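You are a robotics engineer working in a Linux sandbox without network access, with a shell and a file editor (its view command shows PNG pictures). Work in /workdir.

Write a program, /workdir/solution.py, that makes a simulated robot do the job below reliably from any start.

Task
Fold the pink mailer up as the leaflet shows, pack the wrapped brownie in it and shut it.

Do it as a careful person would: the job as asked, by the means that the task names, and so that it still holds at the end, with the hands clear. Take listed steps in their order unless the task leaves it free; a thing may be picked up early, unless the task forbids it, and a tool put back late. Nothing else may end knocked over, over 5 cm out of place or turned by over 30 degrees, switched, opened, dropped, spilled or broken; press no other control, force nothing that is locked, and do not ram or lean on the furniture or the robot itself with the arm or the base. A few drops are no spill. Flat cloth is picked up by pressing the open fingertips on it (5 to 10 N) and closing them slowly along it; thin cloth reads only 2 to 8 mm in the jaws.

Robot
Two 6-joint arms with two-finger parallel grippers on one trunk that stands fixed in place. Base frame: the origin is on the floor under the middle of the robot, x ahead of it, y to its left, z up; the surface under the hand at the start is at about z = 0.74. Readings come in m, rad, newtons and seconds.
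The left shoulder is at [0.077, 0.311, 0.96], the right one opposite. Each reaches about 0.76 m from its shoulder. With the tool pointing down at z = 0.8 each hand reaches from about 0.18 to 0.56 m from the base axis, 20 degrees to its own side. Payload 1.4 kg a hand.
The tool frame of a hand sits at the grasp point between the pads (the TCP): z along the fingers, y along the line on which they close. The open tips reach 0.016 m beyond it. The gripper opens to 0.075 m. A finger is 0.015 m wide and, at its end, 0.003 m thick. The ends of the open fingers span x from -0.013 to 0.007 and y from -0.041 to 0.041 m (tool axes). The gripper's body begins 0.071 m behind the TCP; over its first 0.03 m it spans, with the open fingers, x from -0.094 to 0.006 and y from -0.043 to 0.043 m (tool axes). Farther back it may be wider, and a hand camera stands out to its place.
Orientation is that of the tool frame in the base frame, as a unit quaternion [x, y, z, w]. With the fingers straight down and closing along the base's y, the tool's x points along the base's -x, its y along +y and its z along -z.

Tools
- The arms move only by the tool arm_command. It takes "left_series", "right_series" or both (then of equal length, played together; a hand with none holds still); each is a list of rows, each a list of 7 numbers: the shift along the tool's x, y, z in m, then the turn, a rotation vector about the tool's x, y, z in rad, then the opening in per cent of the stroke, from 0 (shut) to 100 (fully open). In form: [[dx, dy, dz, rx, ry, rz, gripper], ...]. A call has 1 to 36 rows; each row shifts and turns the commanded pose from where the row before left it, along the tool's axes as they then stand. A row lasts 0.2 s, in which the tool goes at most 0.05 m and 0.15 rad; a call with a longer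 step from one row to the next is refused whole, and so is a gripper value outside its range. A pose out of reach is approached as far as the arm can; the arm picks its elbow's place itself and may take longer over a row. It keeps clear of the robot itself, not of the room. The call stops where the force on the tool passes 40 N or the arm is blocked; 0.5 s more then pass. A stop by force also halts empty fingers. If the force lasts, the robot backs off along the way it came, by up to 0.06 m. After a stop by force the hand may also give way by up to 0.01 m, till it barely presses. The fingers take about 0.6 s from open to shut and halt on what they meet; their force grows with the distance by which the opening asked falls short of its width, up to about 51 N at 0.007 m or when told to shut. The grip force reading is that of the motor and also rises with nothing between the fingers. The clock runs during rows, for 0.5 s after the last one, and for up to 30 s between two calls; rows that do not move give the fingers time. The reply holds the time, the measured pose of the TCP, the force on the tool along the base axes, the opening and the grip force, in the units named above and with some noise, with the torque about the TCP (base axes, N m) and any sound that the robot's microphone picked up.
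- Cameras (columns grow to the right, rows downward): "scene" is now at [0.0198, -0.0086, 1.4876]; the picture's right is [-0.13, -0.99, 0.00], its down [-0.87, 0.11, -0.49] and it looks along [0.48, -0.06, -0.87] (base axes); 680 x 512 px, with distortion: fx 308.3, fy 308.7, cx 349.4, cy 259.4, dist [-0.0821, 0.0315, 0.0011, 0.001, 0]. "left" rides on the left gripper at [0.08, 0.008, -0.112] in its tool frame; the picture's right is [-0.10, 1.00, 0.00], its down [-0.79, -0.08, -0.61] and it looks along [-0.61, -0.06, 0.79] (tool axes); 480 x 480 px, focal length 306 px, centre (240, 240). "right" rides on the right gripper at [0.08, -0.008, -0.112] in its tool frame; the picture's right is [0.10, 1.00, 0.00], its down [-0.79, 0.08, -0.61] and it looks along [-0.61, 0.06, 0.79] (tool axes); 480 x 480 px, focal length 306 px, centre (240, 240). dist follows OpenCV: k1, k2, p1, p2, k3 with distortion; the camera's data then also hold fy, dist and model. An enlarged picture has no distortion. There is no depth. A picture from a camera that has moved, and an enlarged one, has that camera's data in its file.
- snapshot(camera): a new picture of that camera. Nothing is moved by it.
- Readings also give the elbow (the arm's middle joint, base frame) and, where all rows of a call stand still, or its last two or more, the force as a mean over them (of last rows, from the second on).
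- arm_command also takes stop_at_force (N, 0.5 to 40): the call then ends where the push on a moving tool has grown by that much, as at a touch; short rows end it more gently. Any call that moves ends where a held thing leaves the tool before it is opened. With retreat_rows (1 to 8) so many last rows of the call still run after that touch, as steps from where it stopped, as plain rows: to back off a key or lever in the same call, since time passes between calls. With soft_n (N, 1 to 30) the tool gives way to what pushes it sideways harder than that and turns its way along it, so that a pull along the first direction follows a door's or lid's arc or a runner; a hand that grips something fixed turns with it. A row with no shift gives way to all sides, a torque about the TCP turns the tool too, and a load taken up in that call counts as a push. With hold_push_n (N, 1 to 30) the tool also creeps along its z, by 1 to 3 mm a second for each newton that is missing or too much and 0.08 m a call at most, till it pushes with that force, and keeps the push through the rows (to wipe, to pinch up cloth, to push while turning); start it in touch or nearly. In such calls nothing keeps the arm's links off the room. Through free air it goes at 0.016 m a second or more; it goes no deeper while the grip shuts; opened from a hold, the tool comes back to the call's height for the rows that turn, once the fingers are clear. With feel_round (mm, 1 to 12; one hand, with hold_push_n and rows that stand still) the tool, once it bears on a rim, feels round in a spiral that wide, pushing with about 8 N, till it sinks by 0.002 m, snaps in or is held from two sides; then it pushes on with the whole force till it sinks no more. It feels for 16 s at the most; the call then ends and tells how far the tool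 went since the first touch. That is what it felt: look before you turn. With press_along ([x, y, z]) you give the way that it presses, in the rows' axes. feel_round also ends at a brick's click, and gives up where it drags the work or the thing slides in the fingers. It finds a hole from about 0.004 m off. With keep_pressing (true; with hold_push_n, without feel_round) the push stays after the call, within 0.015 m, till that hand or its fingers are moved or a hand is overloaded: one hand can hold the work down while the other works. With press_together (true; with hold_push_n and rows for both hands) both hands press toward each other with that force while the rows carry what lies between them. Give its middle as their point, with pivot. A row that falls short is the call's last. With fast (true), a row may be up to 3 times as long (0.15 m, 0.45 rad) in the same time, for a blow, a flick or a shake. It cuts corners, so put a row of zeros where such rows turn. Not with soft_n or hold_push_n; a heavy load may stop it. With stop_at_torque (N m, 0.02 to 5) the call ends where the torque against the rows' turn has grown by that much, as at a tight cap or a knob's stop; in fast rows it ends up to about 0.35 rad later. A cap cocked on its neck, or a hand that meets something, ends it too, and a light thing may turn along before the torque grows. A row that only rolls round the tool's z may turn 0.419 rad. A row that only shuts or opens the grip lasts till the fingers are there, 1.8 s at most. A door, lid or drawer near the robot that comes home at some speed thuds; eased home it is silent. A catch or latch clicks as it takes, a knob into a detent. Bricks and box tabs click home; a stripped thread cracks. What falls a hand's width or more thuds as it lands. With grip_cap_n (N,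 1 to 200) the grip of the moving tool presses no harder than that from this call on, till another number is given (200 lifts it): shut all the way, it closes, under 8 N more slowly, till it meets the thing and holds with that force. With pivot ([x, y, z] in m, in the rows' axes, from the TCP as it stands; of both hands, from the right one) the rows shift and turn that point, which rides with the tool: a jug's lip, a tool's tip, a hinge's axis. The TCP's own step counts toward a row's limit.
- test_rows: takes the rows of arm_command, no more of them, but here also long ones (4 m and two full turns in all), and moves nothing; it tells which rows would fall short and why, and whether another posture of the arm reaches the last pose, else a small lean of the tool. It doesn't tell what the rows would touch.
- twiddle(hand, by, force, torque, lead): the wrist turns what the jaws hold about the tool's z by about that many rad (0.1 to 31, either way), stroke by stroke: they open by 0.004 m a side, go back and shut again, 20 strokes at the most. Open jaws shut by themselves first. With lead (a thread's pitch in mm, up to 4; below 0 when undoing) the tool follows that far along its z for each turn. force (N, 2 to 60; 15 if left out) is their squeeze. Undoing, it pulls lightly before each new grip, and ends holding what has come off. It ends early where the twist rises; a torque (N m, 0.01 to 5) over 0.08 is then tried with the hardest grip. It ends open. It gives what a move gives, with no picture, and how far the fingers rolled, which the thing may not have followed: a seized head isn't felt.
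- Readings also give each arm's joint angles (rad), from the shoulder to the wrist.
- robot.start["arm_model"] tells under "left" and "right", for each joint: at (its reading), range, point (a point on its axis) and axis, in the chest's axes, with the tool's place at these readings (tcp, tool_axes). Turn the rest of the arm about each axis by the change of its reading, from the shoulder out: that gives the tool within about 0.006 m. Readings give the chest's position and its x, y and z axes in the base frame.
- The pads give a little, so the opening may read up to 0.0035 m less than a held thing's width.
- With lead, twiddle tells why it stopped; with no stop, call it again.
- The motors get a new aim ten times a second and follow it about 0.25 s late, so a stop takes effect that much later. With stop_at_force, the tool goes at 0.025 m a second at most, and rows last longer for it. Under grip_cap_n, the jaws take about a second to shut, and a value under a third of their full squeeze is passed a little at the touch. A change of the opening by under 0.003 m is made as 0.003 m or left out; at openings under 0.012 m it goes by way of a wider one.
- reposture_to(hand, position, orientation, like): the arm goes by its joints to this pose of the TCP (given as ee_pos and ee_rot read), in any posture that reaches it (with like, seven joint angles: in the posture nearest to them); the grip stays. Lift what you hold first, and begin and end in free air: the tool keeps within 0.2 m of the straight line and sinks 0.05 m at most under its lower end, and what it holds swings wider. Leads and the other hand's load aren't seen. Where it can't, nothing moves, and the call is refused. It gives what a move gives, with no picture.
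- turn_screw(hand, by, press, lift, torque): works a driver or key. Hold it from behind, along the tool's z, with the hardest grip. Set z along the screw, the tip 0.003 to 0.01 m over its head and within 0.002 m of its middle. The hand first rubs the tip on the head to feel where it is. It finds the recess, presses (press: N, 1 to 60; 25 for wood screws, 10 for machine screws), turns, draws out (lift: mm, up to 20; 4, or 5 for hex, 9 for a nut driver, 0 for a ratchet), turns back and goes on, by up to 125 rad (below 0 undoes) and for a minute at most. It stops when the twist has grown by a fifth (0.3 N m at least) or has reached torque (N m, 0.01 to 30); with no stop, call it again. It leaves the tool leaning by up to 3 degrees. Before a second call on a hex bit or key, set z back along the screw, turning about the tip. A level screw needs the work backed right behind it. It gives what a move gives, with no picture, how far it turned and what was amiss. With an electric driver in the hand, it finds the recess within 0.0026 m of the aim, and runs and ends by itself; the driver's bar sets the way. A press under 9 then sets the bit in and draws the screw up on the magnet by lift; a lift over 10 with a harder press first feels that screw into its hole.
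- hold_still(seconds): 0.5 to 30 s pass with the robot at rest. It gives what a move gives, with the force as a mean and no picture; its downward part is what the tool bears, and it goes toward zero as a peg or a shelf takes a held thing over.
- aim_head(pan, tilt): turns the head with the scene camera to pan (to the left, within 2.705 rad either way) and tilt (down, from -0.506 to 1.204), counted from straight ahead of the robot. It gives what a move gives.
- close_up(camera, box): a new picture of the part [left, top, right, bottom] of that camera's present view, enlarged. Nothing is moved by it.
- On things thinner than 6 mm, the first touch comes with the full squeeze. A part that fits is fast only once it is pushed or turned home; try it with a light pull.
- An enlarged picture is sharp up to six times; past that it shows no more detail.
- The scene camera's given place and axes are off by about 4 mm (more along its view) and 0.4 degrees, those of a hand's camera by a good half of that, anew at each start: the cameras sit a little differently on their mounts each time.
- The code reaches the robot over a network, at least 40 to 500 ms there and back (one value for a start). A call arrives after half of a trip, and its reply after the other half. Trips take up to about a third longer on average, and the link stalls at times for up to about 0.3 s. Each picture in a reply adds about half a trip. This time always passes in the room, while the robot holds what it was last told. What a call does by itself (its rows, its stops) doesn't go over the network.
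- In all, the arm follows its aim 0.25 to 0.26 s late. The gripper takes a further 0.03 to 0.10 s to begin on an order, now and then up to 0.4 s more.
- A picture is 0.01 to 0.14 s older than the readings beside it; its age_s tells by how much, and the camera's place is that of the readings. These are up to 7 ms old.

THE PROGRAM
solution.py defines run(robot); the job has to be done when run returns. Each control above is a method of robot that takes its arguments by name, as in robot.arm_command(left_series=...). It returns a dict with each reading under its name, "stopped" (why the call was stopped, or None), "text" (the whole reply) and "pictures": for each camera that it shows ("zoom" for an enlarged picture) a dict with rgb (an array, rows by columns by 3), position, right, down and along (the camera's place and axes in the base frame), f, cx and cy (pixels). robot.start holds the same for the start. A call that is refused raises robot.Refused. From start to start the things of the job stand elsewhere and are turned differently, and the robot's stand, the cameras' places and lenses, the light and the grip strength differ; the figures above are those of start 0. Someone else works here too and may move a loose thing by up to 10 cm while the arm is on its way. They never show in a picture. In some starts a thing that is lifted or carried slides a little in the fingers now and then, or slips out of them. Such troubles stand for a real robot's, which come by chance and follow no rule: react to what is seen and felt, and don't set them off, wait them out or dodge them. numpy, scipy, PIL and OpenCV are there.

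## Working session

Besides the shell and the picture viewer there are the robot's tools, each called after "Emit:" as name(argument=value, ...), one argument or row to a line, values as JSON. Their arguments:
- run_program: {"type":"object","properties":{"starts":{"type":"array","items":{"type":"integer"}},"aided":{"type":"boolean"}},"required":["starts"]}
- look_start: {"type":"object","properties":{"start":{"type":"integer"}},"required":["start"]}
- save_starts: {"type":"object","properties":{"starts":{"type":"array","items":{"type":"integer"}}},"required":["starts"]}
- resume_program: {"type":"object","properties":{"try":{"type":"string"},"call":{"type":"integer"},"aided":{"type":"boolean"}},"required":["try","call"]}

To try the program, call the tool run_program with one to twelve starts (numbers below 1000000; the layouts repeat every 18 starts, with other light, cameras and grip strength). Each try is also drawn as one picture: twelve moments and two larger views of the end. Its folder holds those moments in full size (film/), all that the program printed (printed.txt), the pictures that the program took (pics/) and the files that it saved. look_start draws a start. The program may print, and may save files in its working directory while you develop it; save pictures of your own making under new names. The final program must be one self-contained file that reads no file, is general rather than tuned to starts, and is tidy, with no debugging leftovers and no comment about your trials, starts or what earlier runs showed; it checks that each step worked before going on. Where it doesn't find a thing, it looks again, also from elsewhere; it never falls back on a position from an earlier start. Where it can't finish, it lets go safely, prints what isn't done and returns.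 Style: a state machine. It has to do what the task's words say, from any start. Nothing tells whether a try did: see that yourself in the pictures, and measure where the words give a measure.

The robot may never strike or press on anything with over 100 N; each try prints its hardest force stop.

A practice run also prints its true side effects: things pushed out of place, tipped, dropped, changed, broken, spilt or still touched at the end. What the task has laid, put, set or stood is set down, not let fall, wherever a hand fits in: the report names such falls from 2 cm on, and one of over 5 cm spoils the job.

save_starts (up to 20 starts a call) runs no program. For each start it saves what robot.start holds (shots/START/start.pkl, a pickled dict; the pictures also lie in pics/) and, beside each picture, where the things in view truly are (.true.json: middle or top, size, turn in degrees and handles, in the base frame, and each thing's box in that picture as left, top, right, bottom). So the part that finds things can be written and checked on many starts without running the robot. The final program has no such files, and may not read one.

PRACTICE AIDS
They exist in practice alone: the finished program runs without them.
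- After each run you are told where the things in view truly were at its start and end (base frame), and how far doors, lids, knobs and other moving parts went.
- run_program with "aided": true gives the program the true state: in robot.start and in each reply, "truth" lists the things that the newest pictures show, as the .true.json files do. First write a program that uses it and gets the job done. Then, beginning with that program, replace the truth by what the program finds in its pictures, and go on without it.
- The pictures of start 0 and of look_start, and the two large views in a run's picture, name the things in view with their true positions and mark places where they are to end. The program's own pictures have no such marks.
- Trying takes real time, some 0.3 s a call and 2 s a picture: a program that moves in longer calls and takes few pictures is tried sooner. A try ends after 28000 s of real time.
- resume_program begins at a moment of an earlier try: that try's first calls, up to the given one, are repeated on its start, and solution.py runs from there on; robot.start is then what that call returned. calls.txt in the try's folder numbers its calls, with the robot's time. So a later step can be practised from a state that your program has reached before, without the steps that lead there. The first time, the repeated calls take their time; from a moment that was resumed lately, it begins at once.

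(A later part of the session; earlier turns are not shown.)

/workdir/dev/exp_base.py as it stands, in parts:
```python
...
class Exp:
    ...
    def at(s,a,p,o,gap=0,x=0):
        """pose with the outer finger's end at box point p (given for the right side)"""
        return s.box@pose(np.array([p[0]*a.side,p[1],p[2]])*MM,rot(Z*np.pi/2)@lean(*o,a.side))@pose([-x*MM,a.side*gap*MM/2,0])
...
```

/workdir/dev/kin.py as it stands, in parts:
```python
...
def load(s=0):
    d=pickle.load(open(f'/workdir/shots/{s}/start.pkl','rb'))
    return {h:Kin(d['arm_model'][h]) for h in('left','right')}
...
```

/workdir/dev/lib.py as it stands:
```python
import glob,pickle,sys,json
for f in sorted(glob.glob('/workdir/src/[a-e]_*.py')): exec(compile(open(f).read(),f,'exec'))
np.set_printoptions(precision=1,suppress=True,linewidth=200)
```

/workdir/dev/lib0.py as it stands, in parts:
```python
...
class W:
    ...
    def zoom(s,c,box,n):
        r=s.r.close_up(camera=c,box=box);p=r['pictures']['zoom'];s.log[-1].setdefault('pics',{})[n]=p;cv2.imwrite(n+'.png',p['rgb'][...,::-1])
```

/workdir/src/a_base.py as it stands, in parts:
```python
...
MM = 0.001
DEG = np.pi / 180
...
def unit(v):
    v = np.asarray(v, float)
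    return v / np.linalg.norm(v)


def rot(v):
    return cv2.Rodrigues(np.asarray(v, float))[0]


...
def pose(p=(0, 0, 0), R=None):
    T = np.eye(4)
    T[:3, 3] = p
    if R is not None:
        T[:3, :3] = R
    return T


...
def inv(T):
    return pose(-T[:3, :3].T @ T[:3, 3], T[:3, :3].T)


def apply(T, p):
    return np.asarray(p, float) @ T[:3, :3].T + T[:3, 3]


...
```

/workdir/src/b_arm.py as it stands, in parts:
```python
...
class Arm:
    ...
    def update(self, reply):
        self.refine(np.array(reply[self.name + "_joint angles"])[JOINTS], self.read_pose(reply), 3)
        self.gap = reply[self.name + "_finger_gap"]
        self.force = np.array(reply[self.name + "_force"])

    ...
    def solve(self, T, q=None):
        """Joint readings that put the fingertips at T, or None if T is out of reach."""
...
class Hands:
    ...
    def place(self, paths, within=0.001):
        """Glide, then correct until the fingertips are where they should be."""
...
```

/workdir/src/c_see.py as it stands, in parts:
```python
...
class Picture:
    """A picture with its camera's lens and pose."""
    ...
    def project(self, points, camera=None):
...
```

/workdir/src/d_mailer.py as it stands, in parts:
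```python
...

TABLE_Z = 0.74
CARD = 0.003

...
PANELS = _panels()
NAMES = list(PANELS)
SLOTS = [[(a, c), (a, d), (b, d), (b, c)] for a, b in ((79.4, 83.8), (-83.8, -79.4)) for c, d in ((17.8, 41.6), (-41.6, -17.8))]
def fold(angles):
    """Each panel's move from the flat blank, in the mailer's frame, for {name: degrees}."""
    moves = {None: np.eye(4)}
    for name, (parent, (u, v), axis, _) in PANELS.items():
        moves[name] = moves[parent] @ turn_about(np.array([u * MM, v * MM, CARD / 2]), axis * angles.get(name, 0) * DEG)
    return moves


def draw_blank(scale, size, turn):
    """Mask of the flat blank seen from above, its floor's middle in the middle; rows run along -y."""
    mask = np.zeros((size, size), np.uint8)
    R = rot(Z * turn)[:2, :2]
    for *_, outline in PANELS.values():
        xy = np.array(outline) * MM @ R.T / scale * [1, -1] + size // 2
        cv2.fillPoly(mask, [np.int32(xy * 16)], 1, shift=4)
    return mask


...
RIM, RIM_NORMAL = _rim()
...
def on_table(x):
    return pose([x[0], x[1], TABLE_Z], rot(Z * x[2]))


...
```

View /workdir/view/a.png

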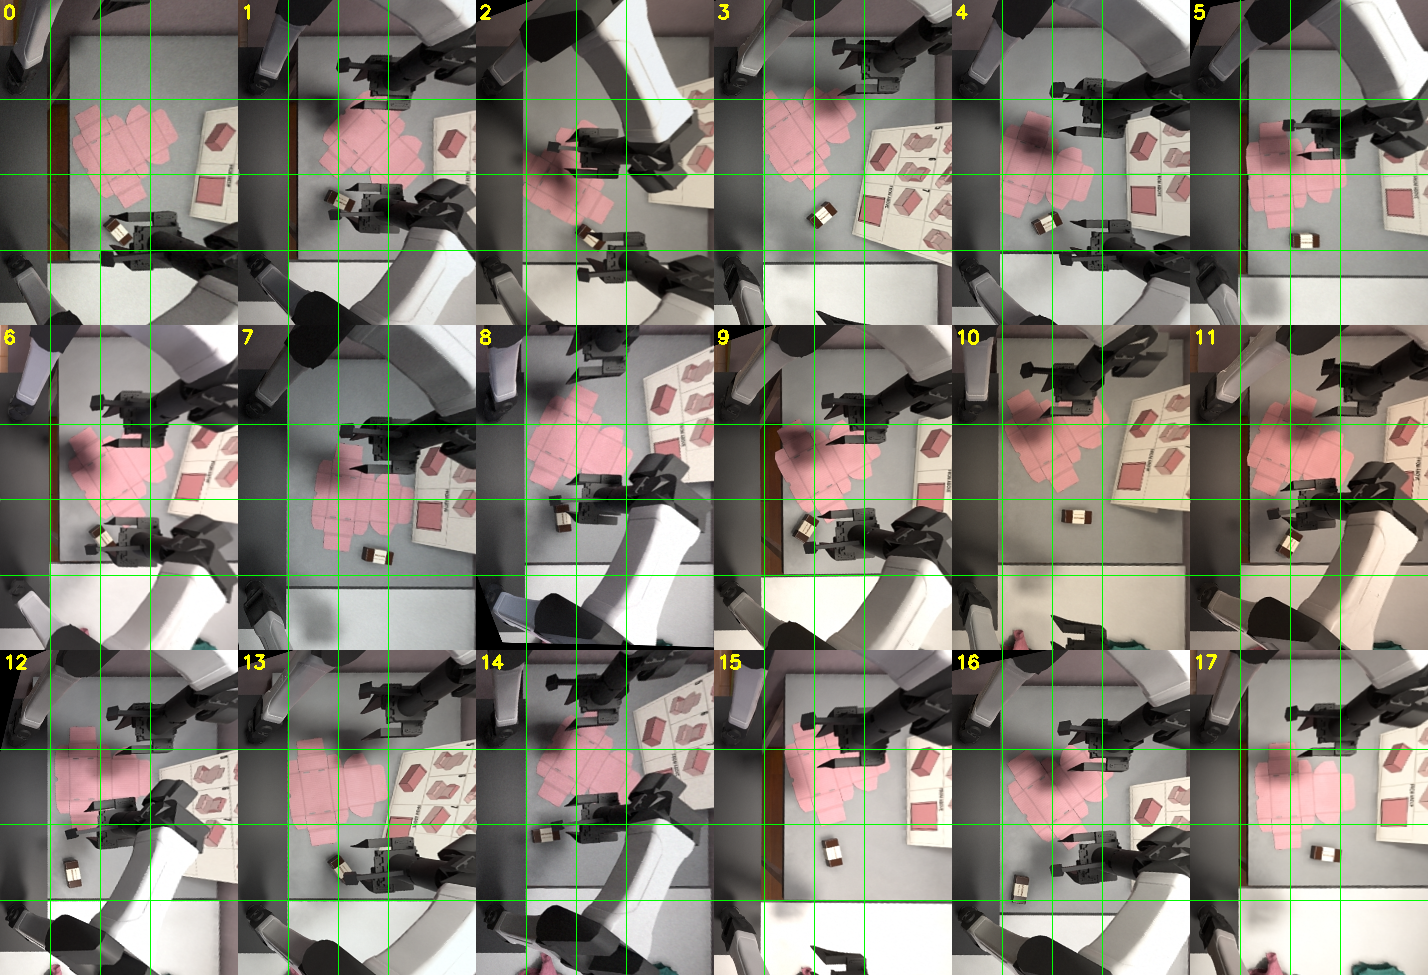

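```bash
cd /workdir && cat > dev/t.py <<'EOF'
exec(open('/workdir/dev/lib.py').read())
import json,glob
def shades(rgb):
    im=np.log(cv2.GaussianBlur(rgb.astype(np.float32),(0,0),1.0)+12)
    return np.dstack([im.mean(2),im[...,0]-im[...,1],im[...,2]-im[...,1]])
np.set_printoptions(precision=2,suppress=True,linewidth=200)
for k in range(0,18,2):
    st=pickle.load(open('/workdir/shots/%d/start.pkl'%k,'rb'));p=Picture(st['pictures']['scene']);S=shades(p.rgb)
    T=json.load(open(glob.glob('/workdir/shots/%d/pics/*scene*.true.json'%k)[0]));T=T if isinstance(T,list) else T['things'];d={t['name']:t for t in T}
    B=on_table([*d['pink mailer']['centre'][:2],d['pink mailer']['yaw']*DEG]);at=lambda P:np.median(S[tuple(np.int32(p.project(P).round()).T[::-1])],0)
    b=d['wrapped brownie'];W=on_table([*b['centre'][:2],b['yaw']*DEG])
    print(k,'card',at(apply(B,RIM-RIM_NORMAL*.012)),'table',at(apply(B,RIM+RIM_NORMAL*.025)),'brown',at(apply(W,[[x,y,.028] for x in(-.04,.04) for y in(-.01,.01)])),'label',at(apply(W,[[x,y,.028] for x in(-.01,.01) for y in(-.02,.02)])))
print(b)
ims=[]
for f in('052_start5/s022','048_start5/s015','034_start5/s008'):
    f=sorted(glob.glob('/workdir/runs/'+f.split('/')[0]+'/pics/*zoom.png'))[0 if f[:3]!='048' else 1];im=cv2.imread(f);S=shades(im[...,::-1]);print(im.shape)
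    v=lambda a,lo,hi:cv2.applyColorMap(np.uint8(np.clip((a-lo)/(hi-lo),0,1)*255),cv2.COLORMAP_JET)
    ims.append(np.hstack([cv2.resize(x,(440,330)) for x in(im,v(S[...,1],-.1,.7),v(S[...,2],-.3,.3))]))
cv2.imwrite('/workdir/view/a.png',np.vstack(ims))
EOF
python3 dev/t.py
```

```text
0 card [5.23 0.28 0.01] table [ 5.14 -0.   -0.03] brown [ 4.1   0.34 -0.22] label [ 5.51  0.01 -0.08]
2 card [ 5.08  0.31 -0.02] table [ 4.98  0.04 -0.05] brown [ 3.91  0.43 -0.25] label [ 5.08  0.07 -0.12]
4 card [5.09 0.28 0.02] table [ 5.03  0.   -0.02] brown [ 4.07  0.34 -0.18] label [ 5.23  0.05 -0.11]
6 card [5.25 0.29 0.03] table [ 5.24  0.03 -0.01] brown [ 4.27  0.22 -0.06] label [ 5.3   0.07 -0.08]
8 card [5.25 0.3  0.04] table [5.15 0.02 0.  ] brown [ 3.79  0.36 -0.17] label [ 5.21  0.05 -0.07]
10 card [ 5.12  0.34 -0.06] table [ 5.    0.06 -0.09] brown [ 4.04  0.43 -0.29] label [ 5.38  0.06 -0.14]
12 card [4.97 0.29 0.03] table [4.84 0.01 0.  ] brown [ 4.41  0.25 -0.11] label [ 5.52  0.01 -0.06]
14 card [5.17 0.28 0.04] table [5.01 0.02 0.01] brown [ 3.92  0.22 -0.08] label [ 5.1   0.05 -0.07]
16 card [5.24 0.3  0.01] table [ 5.12  0.02 -0.03] brown [ 4.51  0.15 -0.07] label [ 5.39  0.05 -0.1 ]
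{'name': 'wrapped brownie', 'centre': [0.266, -0.247, 0.754], 'size': [0.105, 0.052, 0.028], 'yaw': -98.0, 'tilt': 0, 'foot_top_z': [0.74, 0.768], 'box': [416, 264, 471, 292]}
(513, 680, 3)
(513, 680, 3)
(513, 680, 3)
```

View /workdir/view/a.png

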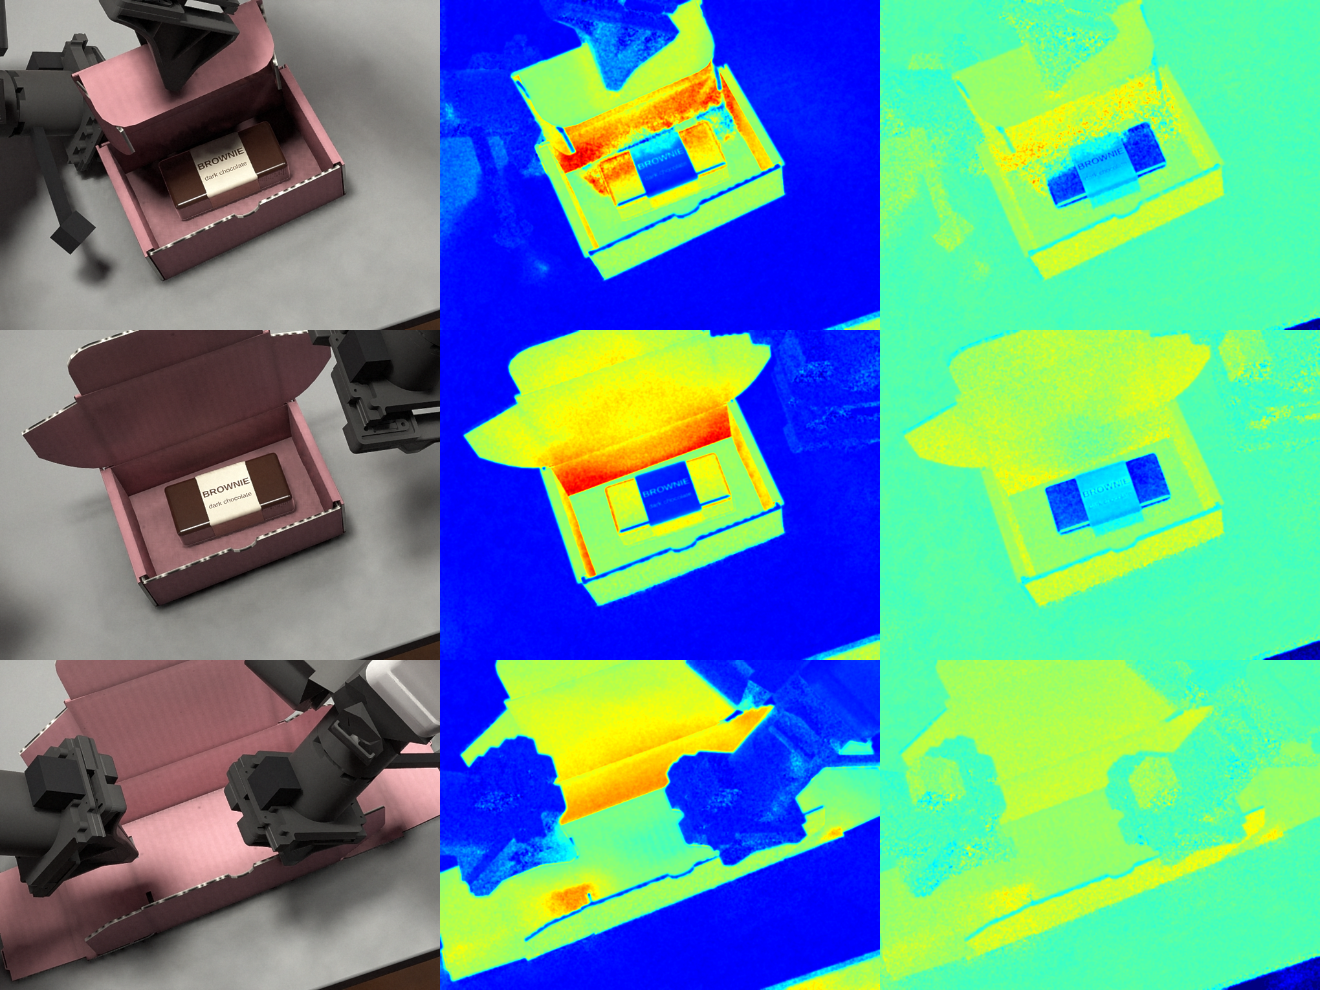

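```bash
cd /workdir && mkdir -p old && cp src/*.py old/ && cp dev/exp_base.py dev/hook.py dev/dry.py dev/lib.py old/ && cat dev/lib.py && cat > src/c_see.py <<'EOF'
# ---------------------------------------------------------------- pictures

TABLE_Z = 0.74


class Picture:
    """A picture with its camera's lens and pose, and what its colours tell."""

    def __init__(self, data):
        self.rgb = np.ascontiguousarray(data["rgb"])
        axes = Rotation.from_matrix(np.c_[data["right"], data["down"], data["along"]]).as_matrix()
        self.pose = pose(data["position"], axes)
        self.f = np.array([data["f"], data.get("fy", data["f"])])
        self.centre = np.array([data["cx"], data["cy"]]) - 0.5
        self.dist = np.array(data["dist"]) if "dist" in data else None

        log = np.log(cv2.GaussianBlur(self.rgb.astype(np.float32), (0, 0), 0.9) + 12)
        level, red, blue = log.mean(2), log[..., 0] - log[..., 1], log[..., 2] - log[..., 1]
        grey = (red < 0.14) & (level >= np.percentile(level, 85) - 0.5)
        if grey.sum() > 500:
            red, blue = red - np.median(red[grey]), blue - np.median(blue[grey])
        self.level = level - np.median(level[grey] if grey.sum() > 500 else level)
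        self.red, self.blue = red, blue
        self.card = np.clip(red / 0.27, 0, 1) * np.clip((blue + 0.1) / 0.06, 0, 1)
        self.brown = np.clip(red / 0.2, 0, 1) * np.clip((-blue - 0.03) / 0.08, 0, 1)
        dark = ((self.level < -0.42) & (self.card < 0.5)).astype(np.uint8)
        self.free = 1 - cv2.dilate(cv2.erode(dark, np.ones((7, 7))), np.ones((13, 13)))   # not hidden by an arm

    def pixels(self, d):
        """Where points given in the camera's axes fall."""
        xy = d[..., :2] / np.maximum(d[..., 2:], 1e-3)
        if self.dist is not None:
            k1, k2, p1, p2, k3 = self.dist
            x, y = xy[..., 0], xy[..., 1]
            r = np.minimum(x * x + y * y, 3)
            g = 1 + r * (k1 + r * (k2 + r * k3))
            xy = np.stack([x * g + 2 * p1 * x * y + p2 * (r + 2 * x * x),
                           y * g + p1 * (r + 2 * y * y) + 2 * p2 * x * y], -1)
        return xy * self.f + self.centre

    def project(self, points):
        return self.pixels(apply(inv(self.pose), points))

    def rays(self, pixels):
        """Directions, in the camera's axes, of the pixels of a picture without distortion."""
        return np.c_[(pixels - self.centre) / self.f, np.ones(len(pixels))].astype(np.float32)


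class Plan:
    """A square of a level plane as a picture shows it from above: columns along x, rows along y."""

    def __init__(self, picture, middle, half, scale, z=TABLE_Z):
        self.eye, self.scale, self.z = picture.pose[:3, 3], scale, z
        self.corner = np.asarray(middle, float)[:2] - half
        self.size = 2 * int(half / scale) + 1
        gx, gy = np.meshgrid(*(self.corner[:, None] + scale * np.arange(self.size)))
        self.source = picture.project(np.stack([gx, gy, np.full(gx.shape, z)], -1)).astype(np.float32)

    def show(self, image):
        return cv2.remap(image, self.source, None, cv2.INTER_LINEAR)

    def cells(self, points):
        """Where the camera sees these points on the plane."""
        d = points - self.eye
        return (self.eye[:2] + d[..., :2] * (self.z - self.eye[2]) / d[..., 2:] - self.corner) / self.scale

    def paint(self, shapes, image=None):
        """Draw (corners in the room, value) pairs."""
        image = np.zeros((self.size, self.size), np.float32) if image is None else image
        for corners, value in shapes:
            cv2.fillPoly(image, [np.int32(self.cells(corners) * 16)], float(value), shift=4)
        return image

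    def match(self, images, patterns):
        """How well, and by what shift, the painted patterns fit the images together."""
        x, y, w, h = cv2.boundingRect((np.abs(patterns).sum(0) > 0).astype(np.uint8))
        score = sum(cv2.matchTemplate(image, pattern[y:y + h, x:x + w], cv2.TM_CCORR) for image, pattern in zip(images, patterns))
        _, value, _, at = cv2.minMaxLoc(score)
        return value, (np.array(at) - (x, y)) * self.scale


def contrast(inside, width):
    """Pattern that gives the mean inside a mask less the mean in a band around it."""
    around = cv2.dilate(inside, np.ones((2 * width + 1,) * 2)) - inside
    return inside / inside.sum() - around / around.sum()


def on_table(x):
    return pose([x[0], x[1], TABLE_Z], rot(Z * x[2]))


def finger_end(picture, near):
    """Pixel of the end of the dark finger that points up near the given pixel, or None."""
    x0, y0 = int(near[0]) - 22, int(near[1]) - 28
    level = picture.rgb[y0:y0 + 64, x0:x0 + 44].max(2).astype(np.float32)
    dark = np.percentile(level[-12:], 10)
    _, labels, stats, _ = cv2.connectedComponentsWithStats((level < dark + 30).astype(np.uint8))
    k = 1 + np.argmax(stats[1:, 4] * (stats[1:, 1] + stats[1:, 3] == len(level)))
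    top = stats[k, 1]
    col = int(np.nonzero(labels[top] == k)[0].mean())
    if not (5 <= top < 56 and 8 <= col <= 35):
        return None
    patch = level[top - 4:top + 5, col - 7:col + 8]
    behind = np.median(patch[:2])
    if patch[:2].std() > 8 or behind < dark + 70:
        return None
    cover = np.clip((behind - patch) / (behind - dark), 0, 1)
    cover[cover < 0.12] = 0
    middle = (cover[4:7] * np.arange(15)).sum() / cover[4:7].sum()
    return np.array([x0 + col - 7 + middle, y0 + top + 4.5 - cover[:, 5:10].sum(0).max()])


EOF
python3 - <<'EOF'
t=open('/workdir/old/d_mailer.py').read()
head=t[:t.index('def draw_blank')].replace("TABLE_Z = 0.74\n","")
new='''def panels_at(place, angles):
    """The moves of all panels as one array, for a mailer whose frame is at place."""
    moves = fold(angles)
    return place @ np.array([moves[name] for name in NAMES])


def outlines(place, angles):
    return [apply(T, np.c_[PANELS[name][3], np.full(len(PANELS[name][3]), 1.5)] * MM)
            for name, T in zip(NAMES, panels_at(place, angles))]


def _shapes():
    """A map of each panel at 0.25 mm (0 none, 1 near a crease, 2 near a cut), and points along its rim."""
    def draw(outline, holes, corner, size):
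        mask = np.zeros(size[::-1], np.uint8)
        for corners, value in [(outline, 1)] + [(hole, 0) for hole in holes]:
            cv2.fillPoly(mask, [np.int32((np.array(corners) - corner) * 64)], value, shift=4)
        return mask

    maps, rim = [], []
    for k, (name, (*_, outline)) in enumerate(PANELS.items()):
        holes = SLOTS if name == "floor" else []
        corner = np.min(outline, 0) - 2
        size = np.int32((np.max(outline, 0) + 2 - corner) * 4)
        joined = [n for n in NAMES if PANELS[n][0] == name or PANELS[name][0] == n]
        others = sum(draw(PANELS[n][3], [], corner, size) for n in joined)
        own = draw(outline, holes, corner, size)
        to_cut = cv2.distanceTransform(np.uint8(own + others > 0), cv2.DIST_L2, 3)
        to_rim = cv2.distanceTransform(own, cv2.DIST_L2, 3)
        maps.append((corner * MM, own * np.uint8(1 + (to_cut <= to_rim + 2))))
        for corners in map(np.array, [outline] + holes):
            for a, b in zip(corners, np.roll(corners, -1, 0)):
                count = int(np.linalg.norm(b - a) / 4)
                rim += [[k, *(a + t * (b - a)) * MM, w, *unit(b - a), 0]
                        for t in (np.arange(count) + 0.5) / max(count, 1) for w in (0, CARD)]
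    rim = np.array(rim)
    return maps, rim[:, 0].astype(int), rim[:, 1:4], rim[:, 4:]


MAPS, RIM_PANEL, RIM, RIM_WAY = _shapes()


def cast(panels, rays, which=range(len(NAMES)), behind=None):
    """Depth and colour (1 face, 0.25 cut edge, 0 none) that rays meet, for panels given in the camera's axes."""
    depth, colour = (np.full(len(rays), 9.0), np.zeros(len(rays))) if behind is None else map(np.copy, behind)
    for k in which:
        (corner, cells), T = MAPS[k], inv(panels[k]).astype(np.float32)
        eye, d = T[:3, 3], T[:3, :3] @ rays.T
        for n, w in enumerate(np.linspace(0, CARD, 3)[::-1 if eye[2] > 0 else 1]):
            t = np.float32(w - eye[2]) / (d[2] + 1e-9)
            col, row = (eye[:2, None] + t * d[:2] - corner[:, None]) * 4000 + 0.5
            near = np.nonzero((t > 0) & (t < depth) & (col >= 0) & (row >= 0) & (col < cells.shape[1]) & (row < cells.shape[0]))[0]
            kind = cells[row[near].astype(int), col[near].astype(int)]
            hit, kind = near[kind > 0], kind[kind > 0]
            depth[hit], colour[hit] = t[hit], np.where((kind == 2) & (n > 0), 0.25, 1)
    return depth, colour


def fit_edges(picture, layout, x, spread, reach, skip=()):
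    """Fit x so that the card's edges fall on the picture's; layout(x) gives the panels in the camera's axes.

    Returns x, the count of edge points that were met, and the count of those in view.
    """
    start, x, prior = np.array(x, float), np.array(x, float), np.asarray(spread, float) ** -2.0

    def project(panels, k, points):
        return picture.pixels(np.einsum("nij,nj->ni", panels[k, :3, :3], points) + panels[k, :3, 3])

    for far in reach:
        panels = layout(x)
        at = project(panels, RIM_PANEL, RIM)
        along = project(panels, RIM_PANEL, RIM + 1e-4 * RIM_WAY) - at
        across = along[:, ::-1] * [1, -1] / (np.linalg.norm(along, axis=1)[:, None] + 1e-12)
        fall = cast(panels, picture.rays(at - 1.2 * across))[1] - cast(panels, picture.rays(at + 1.2 * across))[1]
        inside = ((at > 4) & (at < np.array(picture.card.shape[::-1]) - 5)).all(1)
        use = np.nonzero((np.abs(fall) > 0.5) & inside & ~np.isin(RIM_PANEL, skip))[0]
        if len(use) < 20:
            return x, 0, len(use)
        at, out = at[use], across[use] * np.sign(fall[use])[:, None]
        t = np.arange(-far - 2, far + 2.1, 0.5)
        line = (at[:, None] + t[:, None] * out[:, None]).astype(np.float32)
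        profile = cv2.remap(picture.card, line, None, cv2.INTER_LINEAR, borderMode=cv2.BORDER_REPLICATE)
        free = cv2.remap(picture.free, line, None, cv2.INTER_NEAREST)[:, 2:-2]
        drop = (profile[:, :-4] - profile[:, 4:]) * free
        k = np.clip((drop * np.exp(-0.5 * (t[2:-2] / far) ** 2)).argmax(1), 1, drop.shape[1] - 2)
        a, b, c = (drop[np.arange(len(use)), k + j] for j in (-1, 0, 1))
        offset = t[k + 2] + 0.5 * np.clip(0.5 * (a - c) / np.minimum(a - 2 * b + c, -1e-6), -1, 1)
        in_view = free[:, free.shape[1] // 2] > 0
        seen = in_view & (b > 0.18)
        J = np.stack([((project(layout(x + e), RIM_PANEL[use], RIM[use]) - at) * out).sum(1) / 1e-5 for e in 1e-5 * np.eye(len(x))], 1)
        step = np.zeros(len(x))
        for n in range(8):
            w = seen / (1 + ((offset - J @ step) * (1 + 0.5 * n) / (far + 3)) ** 2) ** 2 / far
            step = np.linalg.solve((J.T * w) @ J + np.diag(prior), (J.T * w) @ offset + prior * (start - x))
        x += step
    return x, int((seen & (np.abs(offset - J @ step) < 1.6)).sum()), int(in_view.sum())


def carried(name):
    """Numbers of a panel and of all that hang on it."""
    return [NAMES.index(name)] + [k for n in NAMES if PANELS[n][0] == name for k in carried(n)]


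class Mailer:
    """Where the mailer lies (x, y, turn) and how far each crease is folded (degrees)."""

    def __init__(self, x, angles=None):
        self.x = np.array(x, float)
        self.angles = {**dict.fromkeys(NAMES[1:], 0.0), **(angles or {})}
        self.met, self.wrong = 0, 1

    @property
    def frame(self):
        return on_table(self.x)

    def __getitem__(self, name):
        return self.angles[name]

    def search(self, picture, turns):
        """Find it anywhere on the table, at one of these turns."""
        plan = Plan(picture, (0.42, 0.05), 0.75, 0.005)
        card, best = plan.show(picture.card), (-1, None)
        for turn in turns:
            inside = plan.paint((corners, 1) for corners in outlines(on_table([*self.x[:2], turn]), self.angles))
            value, shift = plan.match([card], [contrast(inside, 4)])
            if value > best[0]:
                best = value, np.r_[self.x[:2] + shift, turn]
        self.x = best[1]

    def fit(self, picture, unknown, reach=(24, 16, 10)):
        """Fit it to an enlarged picture; unknown gives the range in which to look for some of the creases."""
        camera = inv(picture.pose)
        rows, cols = np.nonzero(picture.free[::3, ::3])
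        rays, card = picture.rays(np.c_[cols, rows] * 3.0), picture.card[rows * 3, cols * 3]

        def refine(names, reach, skip=()):
            def layout(x):
                return panels_at(camera @ on_table(x), {**self.angles, **dict(zip(names, x[3:]))})

            x, met, in_view = fit_edges(picture, layout, np.r_[self.x, [self[n] for n in names]],
                                        [0.02, 0.02, 0.1] + [3] * len(names), reach, skip)
            self.x, self.met = x[:3], met / max(in_view, 60)
            self.angles.update(zip(names, x[3:]))

        unsure = [k for name in unknown for k in carried(name)]
        refine([], reach, unsure)
        for name, (low, high) in unknown.items():
            moving = carried(name)
            still = cast(panels_at(camera @ self.frame, self.angles), rays, set(range(len(NAMES))) - set(moving))
            tries = np.arange(low, high + 1, 2.5 if len(moving) < 4 else 1.5)
            wrong = [((cast(panels_at(camera @ self.frame, {**self.angles, name: t}), rays, moving, still)[1] - card) ** 2).sum()
                     for t in tries]
            self.angles[name] = float(tries[np.argmin(wrong + 0.2 * np.abs(tries - self[name]))])
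        refine([n for n in self.angles if n in unknown or abs(self[n]) > 0.5 or n == "lid"], (8, 5, 3, 3))
        colour = cast(panels_at(camera @ self.frame, self.angles), rays)[1]
        self.wrong = ((colour == 1) & (card < 0.3)).sum() / max((colour == 1).sum(), 1)


'''
open('/workdir/src/d_mailer.py','w').write(head+new)
EOF
cat > dev/lib.py <<'EOF'
import pickle,glob,json,time
for f in sorted(glob.glob('/workdir/src/[a-e]_*.py')):exec(open(f).read())
np.set_printoptions(precision=1,suppress=True,linewidth=220)
def load(f):
    d=json.load(open(f[:-4]+'.json'));d['rgb']=cv2.imread(f)[...,::-1];return d
def overlay(p,m):
    im=p.rgb[...,::-1].copy();im[p.free==0]//=2;im[p.free==0,0]+=60
    for o in outlines(m.frame,m.angles):cv2.polylines(im,[np.int32(p.project(o)*16)],True,(0,255,0),1,cv2.LINE_AA,4)
    return im
EOF
cat runs/052_start5/pics/*zoom.json | head -c 900; ls runs/007_start5/pics | head -50 | tr '\n' ' '
```

```text
import glob,pickle,sys,json
for f in sorted(glob.glob('/workdir/src/[a-e]_*.py')): exec(compile(open(f).read(),f,'exec'))
np.set_printoptions(precision=1,suppress=True,linewidth=200)
{"position": [0.0133, -0.0212, 1.4847], "right": [-0.3358, -0.9419, -0.0001], "down": [-0.8414, 0.3, -0.4495], "along": [0.4234, -0.1509, -0.8933], "f": 1406.3, "cx": 601.0, "cy": 273.9, "age_s": 0.042}{"position": [0.0132, -0.0213, 1.4847], "right": [-0.3358, -0.9419, -0.0001], "down": [-0.8414, 0.3, -0.4495], "along": [0.4235, -0.1509, -0.8933], "f": 1407.1, "cx": 603.7, "cy": 274.7, "age_s": 0.049}{"position": [0.0134, -0.0212, 1.4847], "right": [-0.3358, -0.9419, 0.0], "down": [-0.8414, 0.3, -0.4494], "along": [0.4234, -0.1509, -0.8933], "f": 1407.1, "cx": 603.7, "cy": 274.7, "age_s": 0.03}{"position": [0.0129, -0.0214, 1.4847], "right": [-0.3358, -0.9419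, -0.0003], "down": [-0.8413, 0.3001, -0.4497], "along": [0.4236, -0.1508, -0.8932], "f": 1407.1, "cx": 603.7, "cy": 274.7, "age_s": 0.039}{"position": [0.0136, -0.0213, 1.4847], "right": [-0.3358, -0.9419, 0.0], "down": [-0.8415, 0.000_left.json 000_left.png 000_right.json 000_right.png 000_scene.json 000_scene.png 002_scene.json 002_scene.png 004_right.json 004_right.png 007_right.json 007_right.png 010_right.json 010_right.png 012_right.json 012_right.png 015_right.json 015_right.png 018_right.json 018_right.png 021_right.json 021_right.png 024_right.json 024_right.png 027_right.json 027_right.png 030_right.json 030_right.png 034_left.json 034_left.png 037_left.json 037_left.png 040_left.json 040_left.png 042_left.json 042_left.png 045_left.json 045_left.png 048_left.json 048_left.png 051_left.json 051_left.png 054_left.json 054_left.png 056_left.json 056_left.png 059_left.json 059_left.png 081_zoom.json 081_zoom.png 
```

```bash
cd /workdir && ls -la . src dev old && wc -l src/* dev/*.py
```

```text
.:
total 104
drwxr-xr-x 12 agent agent  4096 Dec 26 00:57 .
drwxr-xr-x 22 root  root   4096 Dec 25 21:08 ..
drwxr-xr-x  2 agent agent  4096 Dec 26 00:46 __pycache__
drwxr-xr-x  3 agent agent  4096 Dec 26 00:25 dev
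drwxr-xr-x  2 agent agent  4096 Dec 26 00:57 old
drwxr-xr-x  2 agent agent  4096 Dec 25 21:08 pics
drwxr-xr-x 54 agent agent  4096 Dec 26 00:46 runs
drwxr-xr-x 20 agent agent  4096 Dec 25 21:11 shots
-rw-r--r--  1 agent agent 45434 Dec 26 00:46 solution.py
drwxr-xr-x  2 agent agent  4096 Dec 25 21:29 src
drwxr-xr-x  3 agent agent  4096 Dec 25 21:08 start0
drwxr-xr-x  2 agent agent  4096 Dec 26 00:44 state
drwxr-xr-x  2 agent agent  4096 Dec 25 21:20 view

dev:
total 29872
drwxr-xr-x  3 agent agent     4096 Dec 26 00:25 .
drwxr-xr-x 12 agent agent     4096 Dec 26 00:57 ..
drwxr-xr-x  2 agent agent     4096 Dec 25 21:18 __pycache__
-rw-r--r--  1 agent agent 30461290 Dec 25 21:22 cal0.pkl
-rw-r--r--  1 agent agent     1004 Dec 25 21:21 cal0.py
-rw-r--r--  1 agent agent     2983 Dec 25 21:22 cal1.py
-rw-r--r--  1 agent agent     5522 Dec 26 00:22 chk.py
-rw-r--r--  1 agent agent     3674 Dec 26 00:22 dry.py
-rw-r--r--  1 agent agent      102 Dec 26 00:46 e.py
-rw-r--r--  1 agent agent     1785 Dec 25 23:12 e_front.py
-rw-r--r--  1 agent agent    18255 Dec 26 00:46 exp_base.py
-rw-r--r--  1 agent agent      518 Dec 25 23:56 film.py
-rw-r--r--  1 agent agent      772 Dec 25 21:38 fr.py
-rw-r--r--  1 agent agent     2433 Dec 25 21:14 geo.py
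-rw-r--r--  1 agent agent     3344 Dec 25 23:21 hook.py
-rw-r--r--  1 agent agent     1002 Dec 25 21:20 ident.py
-rw-r--r--  1 agent agent     2094 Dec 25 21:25 ident2.py
-rw-r--r--  1 agent agent     2351 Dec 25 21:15 kin.py
-rw-r--r--  1 agent agent      475 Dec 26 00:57 lib.py
-rw-r--r--  1 agent agent     1542 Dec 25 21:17 lib0.py
-rwxr-xr-x  1 agent agent      124 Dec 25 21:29 mk.sh
-rw-r--r--  1 agent agent      306 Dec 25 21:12 mont.py
-rw-r--r--  1 agent agent     2032 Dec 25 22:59 opt.py
-rw-r--r--  1 agent agent      541 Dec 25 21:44 show.py
-rw-r--r--  1 agent agent     1523 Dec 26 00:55 t.py
-rw-r--r--  1 agent agent     1276 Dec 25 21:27 tips.py
-rw-r--r--  1 agent agent     3168 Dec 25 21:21 vis0.py

old:
total 72
drwxr-xr-x  2 agent agent  4096 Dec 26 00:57 .
drwxr-xr-x 12 agent agent  4096 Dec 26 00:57 ..
-rw-r--r--  1 agent agent  1462 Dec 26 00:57 a_base.py
-rw-r--r--  1 agent agent 11646 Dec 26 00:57 b_arm.py
-rw-r--r--  1 agent agent  1225 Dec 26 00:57 c_see.py
-rw-r--r--  1 agent agent  9400 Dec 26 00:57 d_mailer.py
-rw-r--r--  1 agent agent  3674 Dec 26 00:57 dry.py
-rw-r--r--  1 agent agent 18255 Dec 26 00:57 exp_base.py
-rw-r--r--  1 agent agent  3344 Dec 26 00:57 hook.py
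-rw-r--r--  1 agent agent   183 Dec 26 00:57 lib.py

src:
total 44
drwxr-xr-x  2 agent agent  4096 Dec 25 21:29 .
drwxr-xr-x 12 agent agent  4096 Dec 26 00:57 ..
-rw-r--r--  1 agent agent  1462 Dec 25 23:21 a_base.py
-rw-r--r--  1 agent agent 11646 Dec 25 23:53 b_arm.py
-rw-r--r--  1 agent agent  5319 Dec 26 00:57 c_see.py
-rw-r--r--  1 agent agent 11024 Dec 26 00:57 d_mailer.py
   78 src/a_base.py
  242 src/b_arm.py
  112 src/c_see.py
  208 src/d_mailer.py
   19 dev/cal0.py
   45 dev/cal1.py
   85 dev/chk.py
   48 dev/dry.py
    4 dev/e.py
   24 dev/e_front.py
  237 dev/exp_base.py
   11 dev/film.py
   10 dev/fr.py
   42 dev/geo.py
   53 dev/hook.py
   17 dev/ident.py
   39 dev/ident2.py
   44 dev/kin.py
    9 dev/lib.py
   28 dev/lib0.py
    8 dev/mont.py
   30 dev/opt.py
   10 dev/show.py
   19 dev/t.py
   22 dev/tips.py
   43 dev/vis0.py
 1487 total
```

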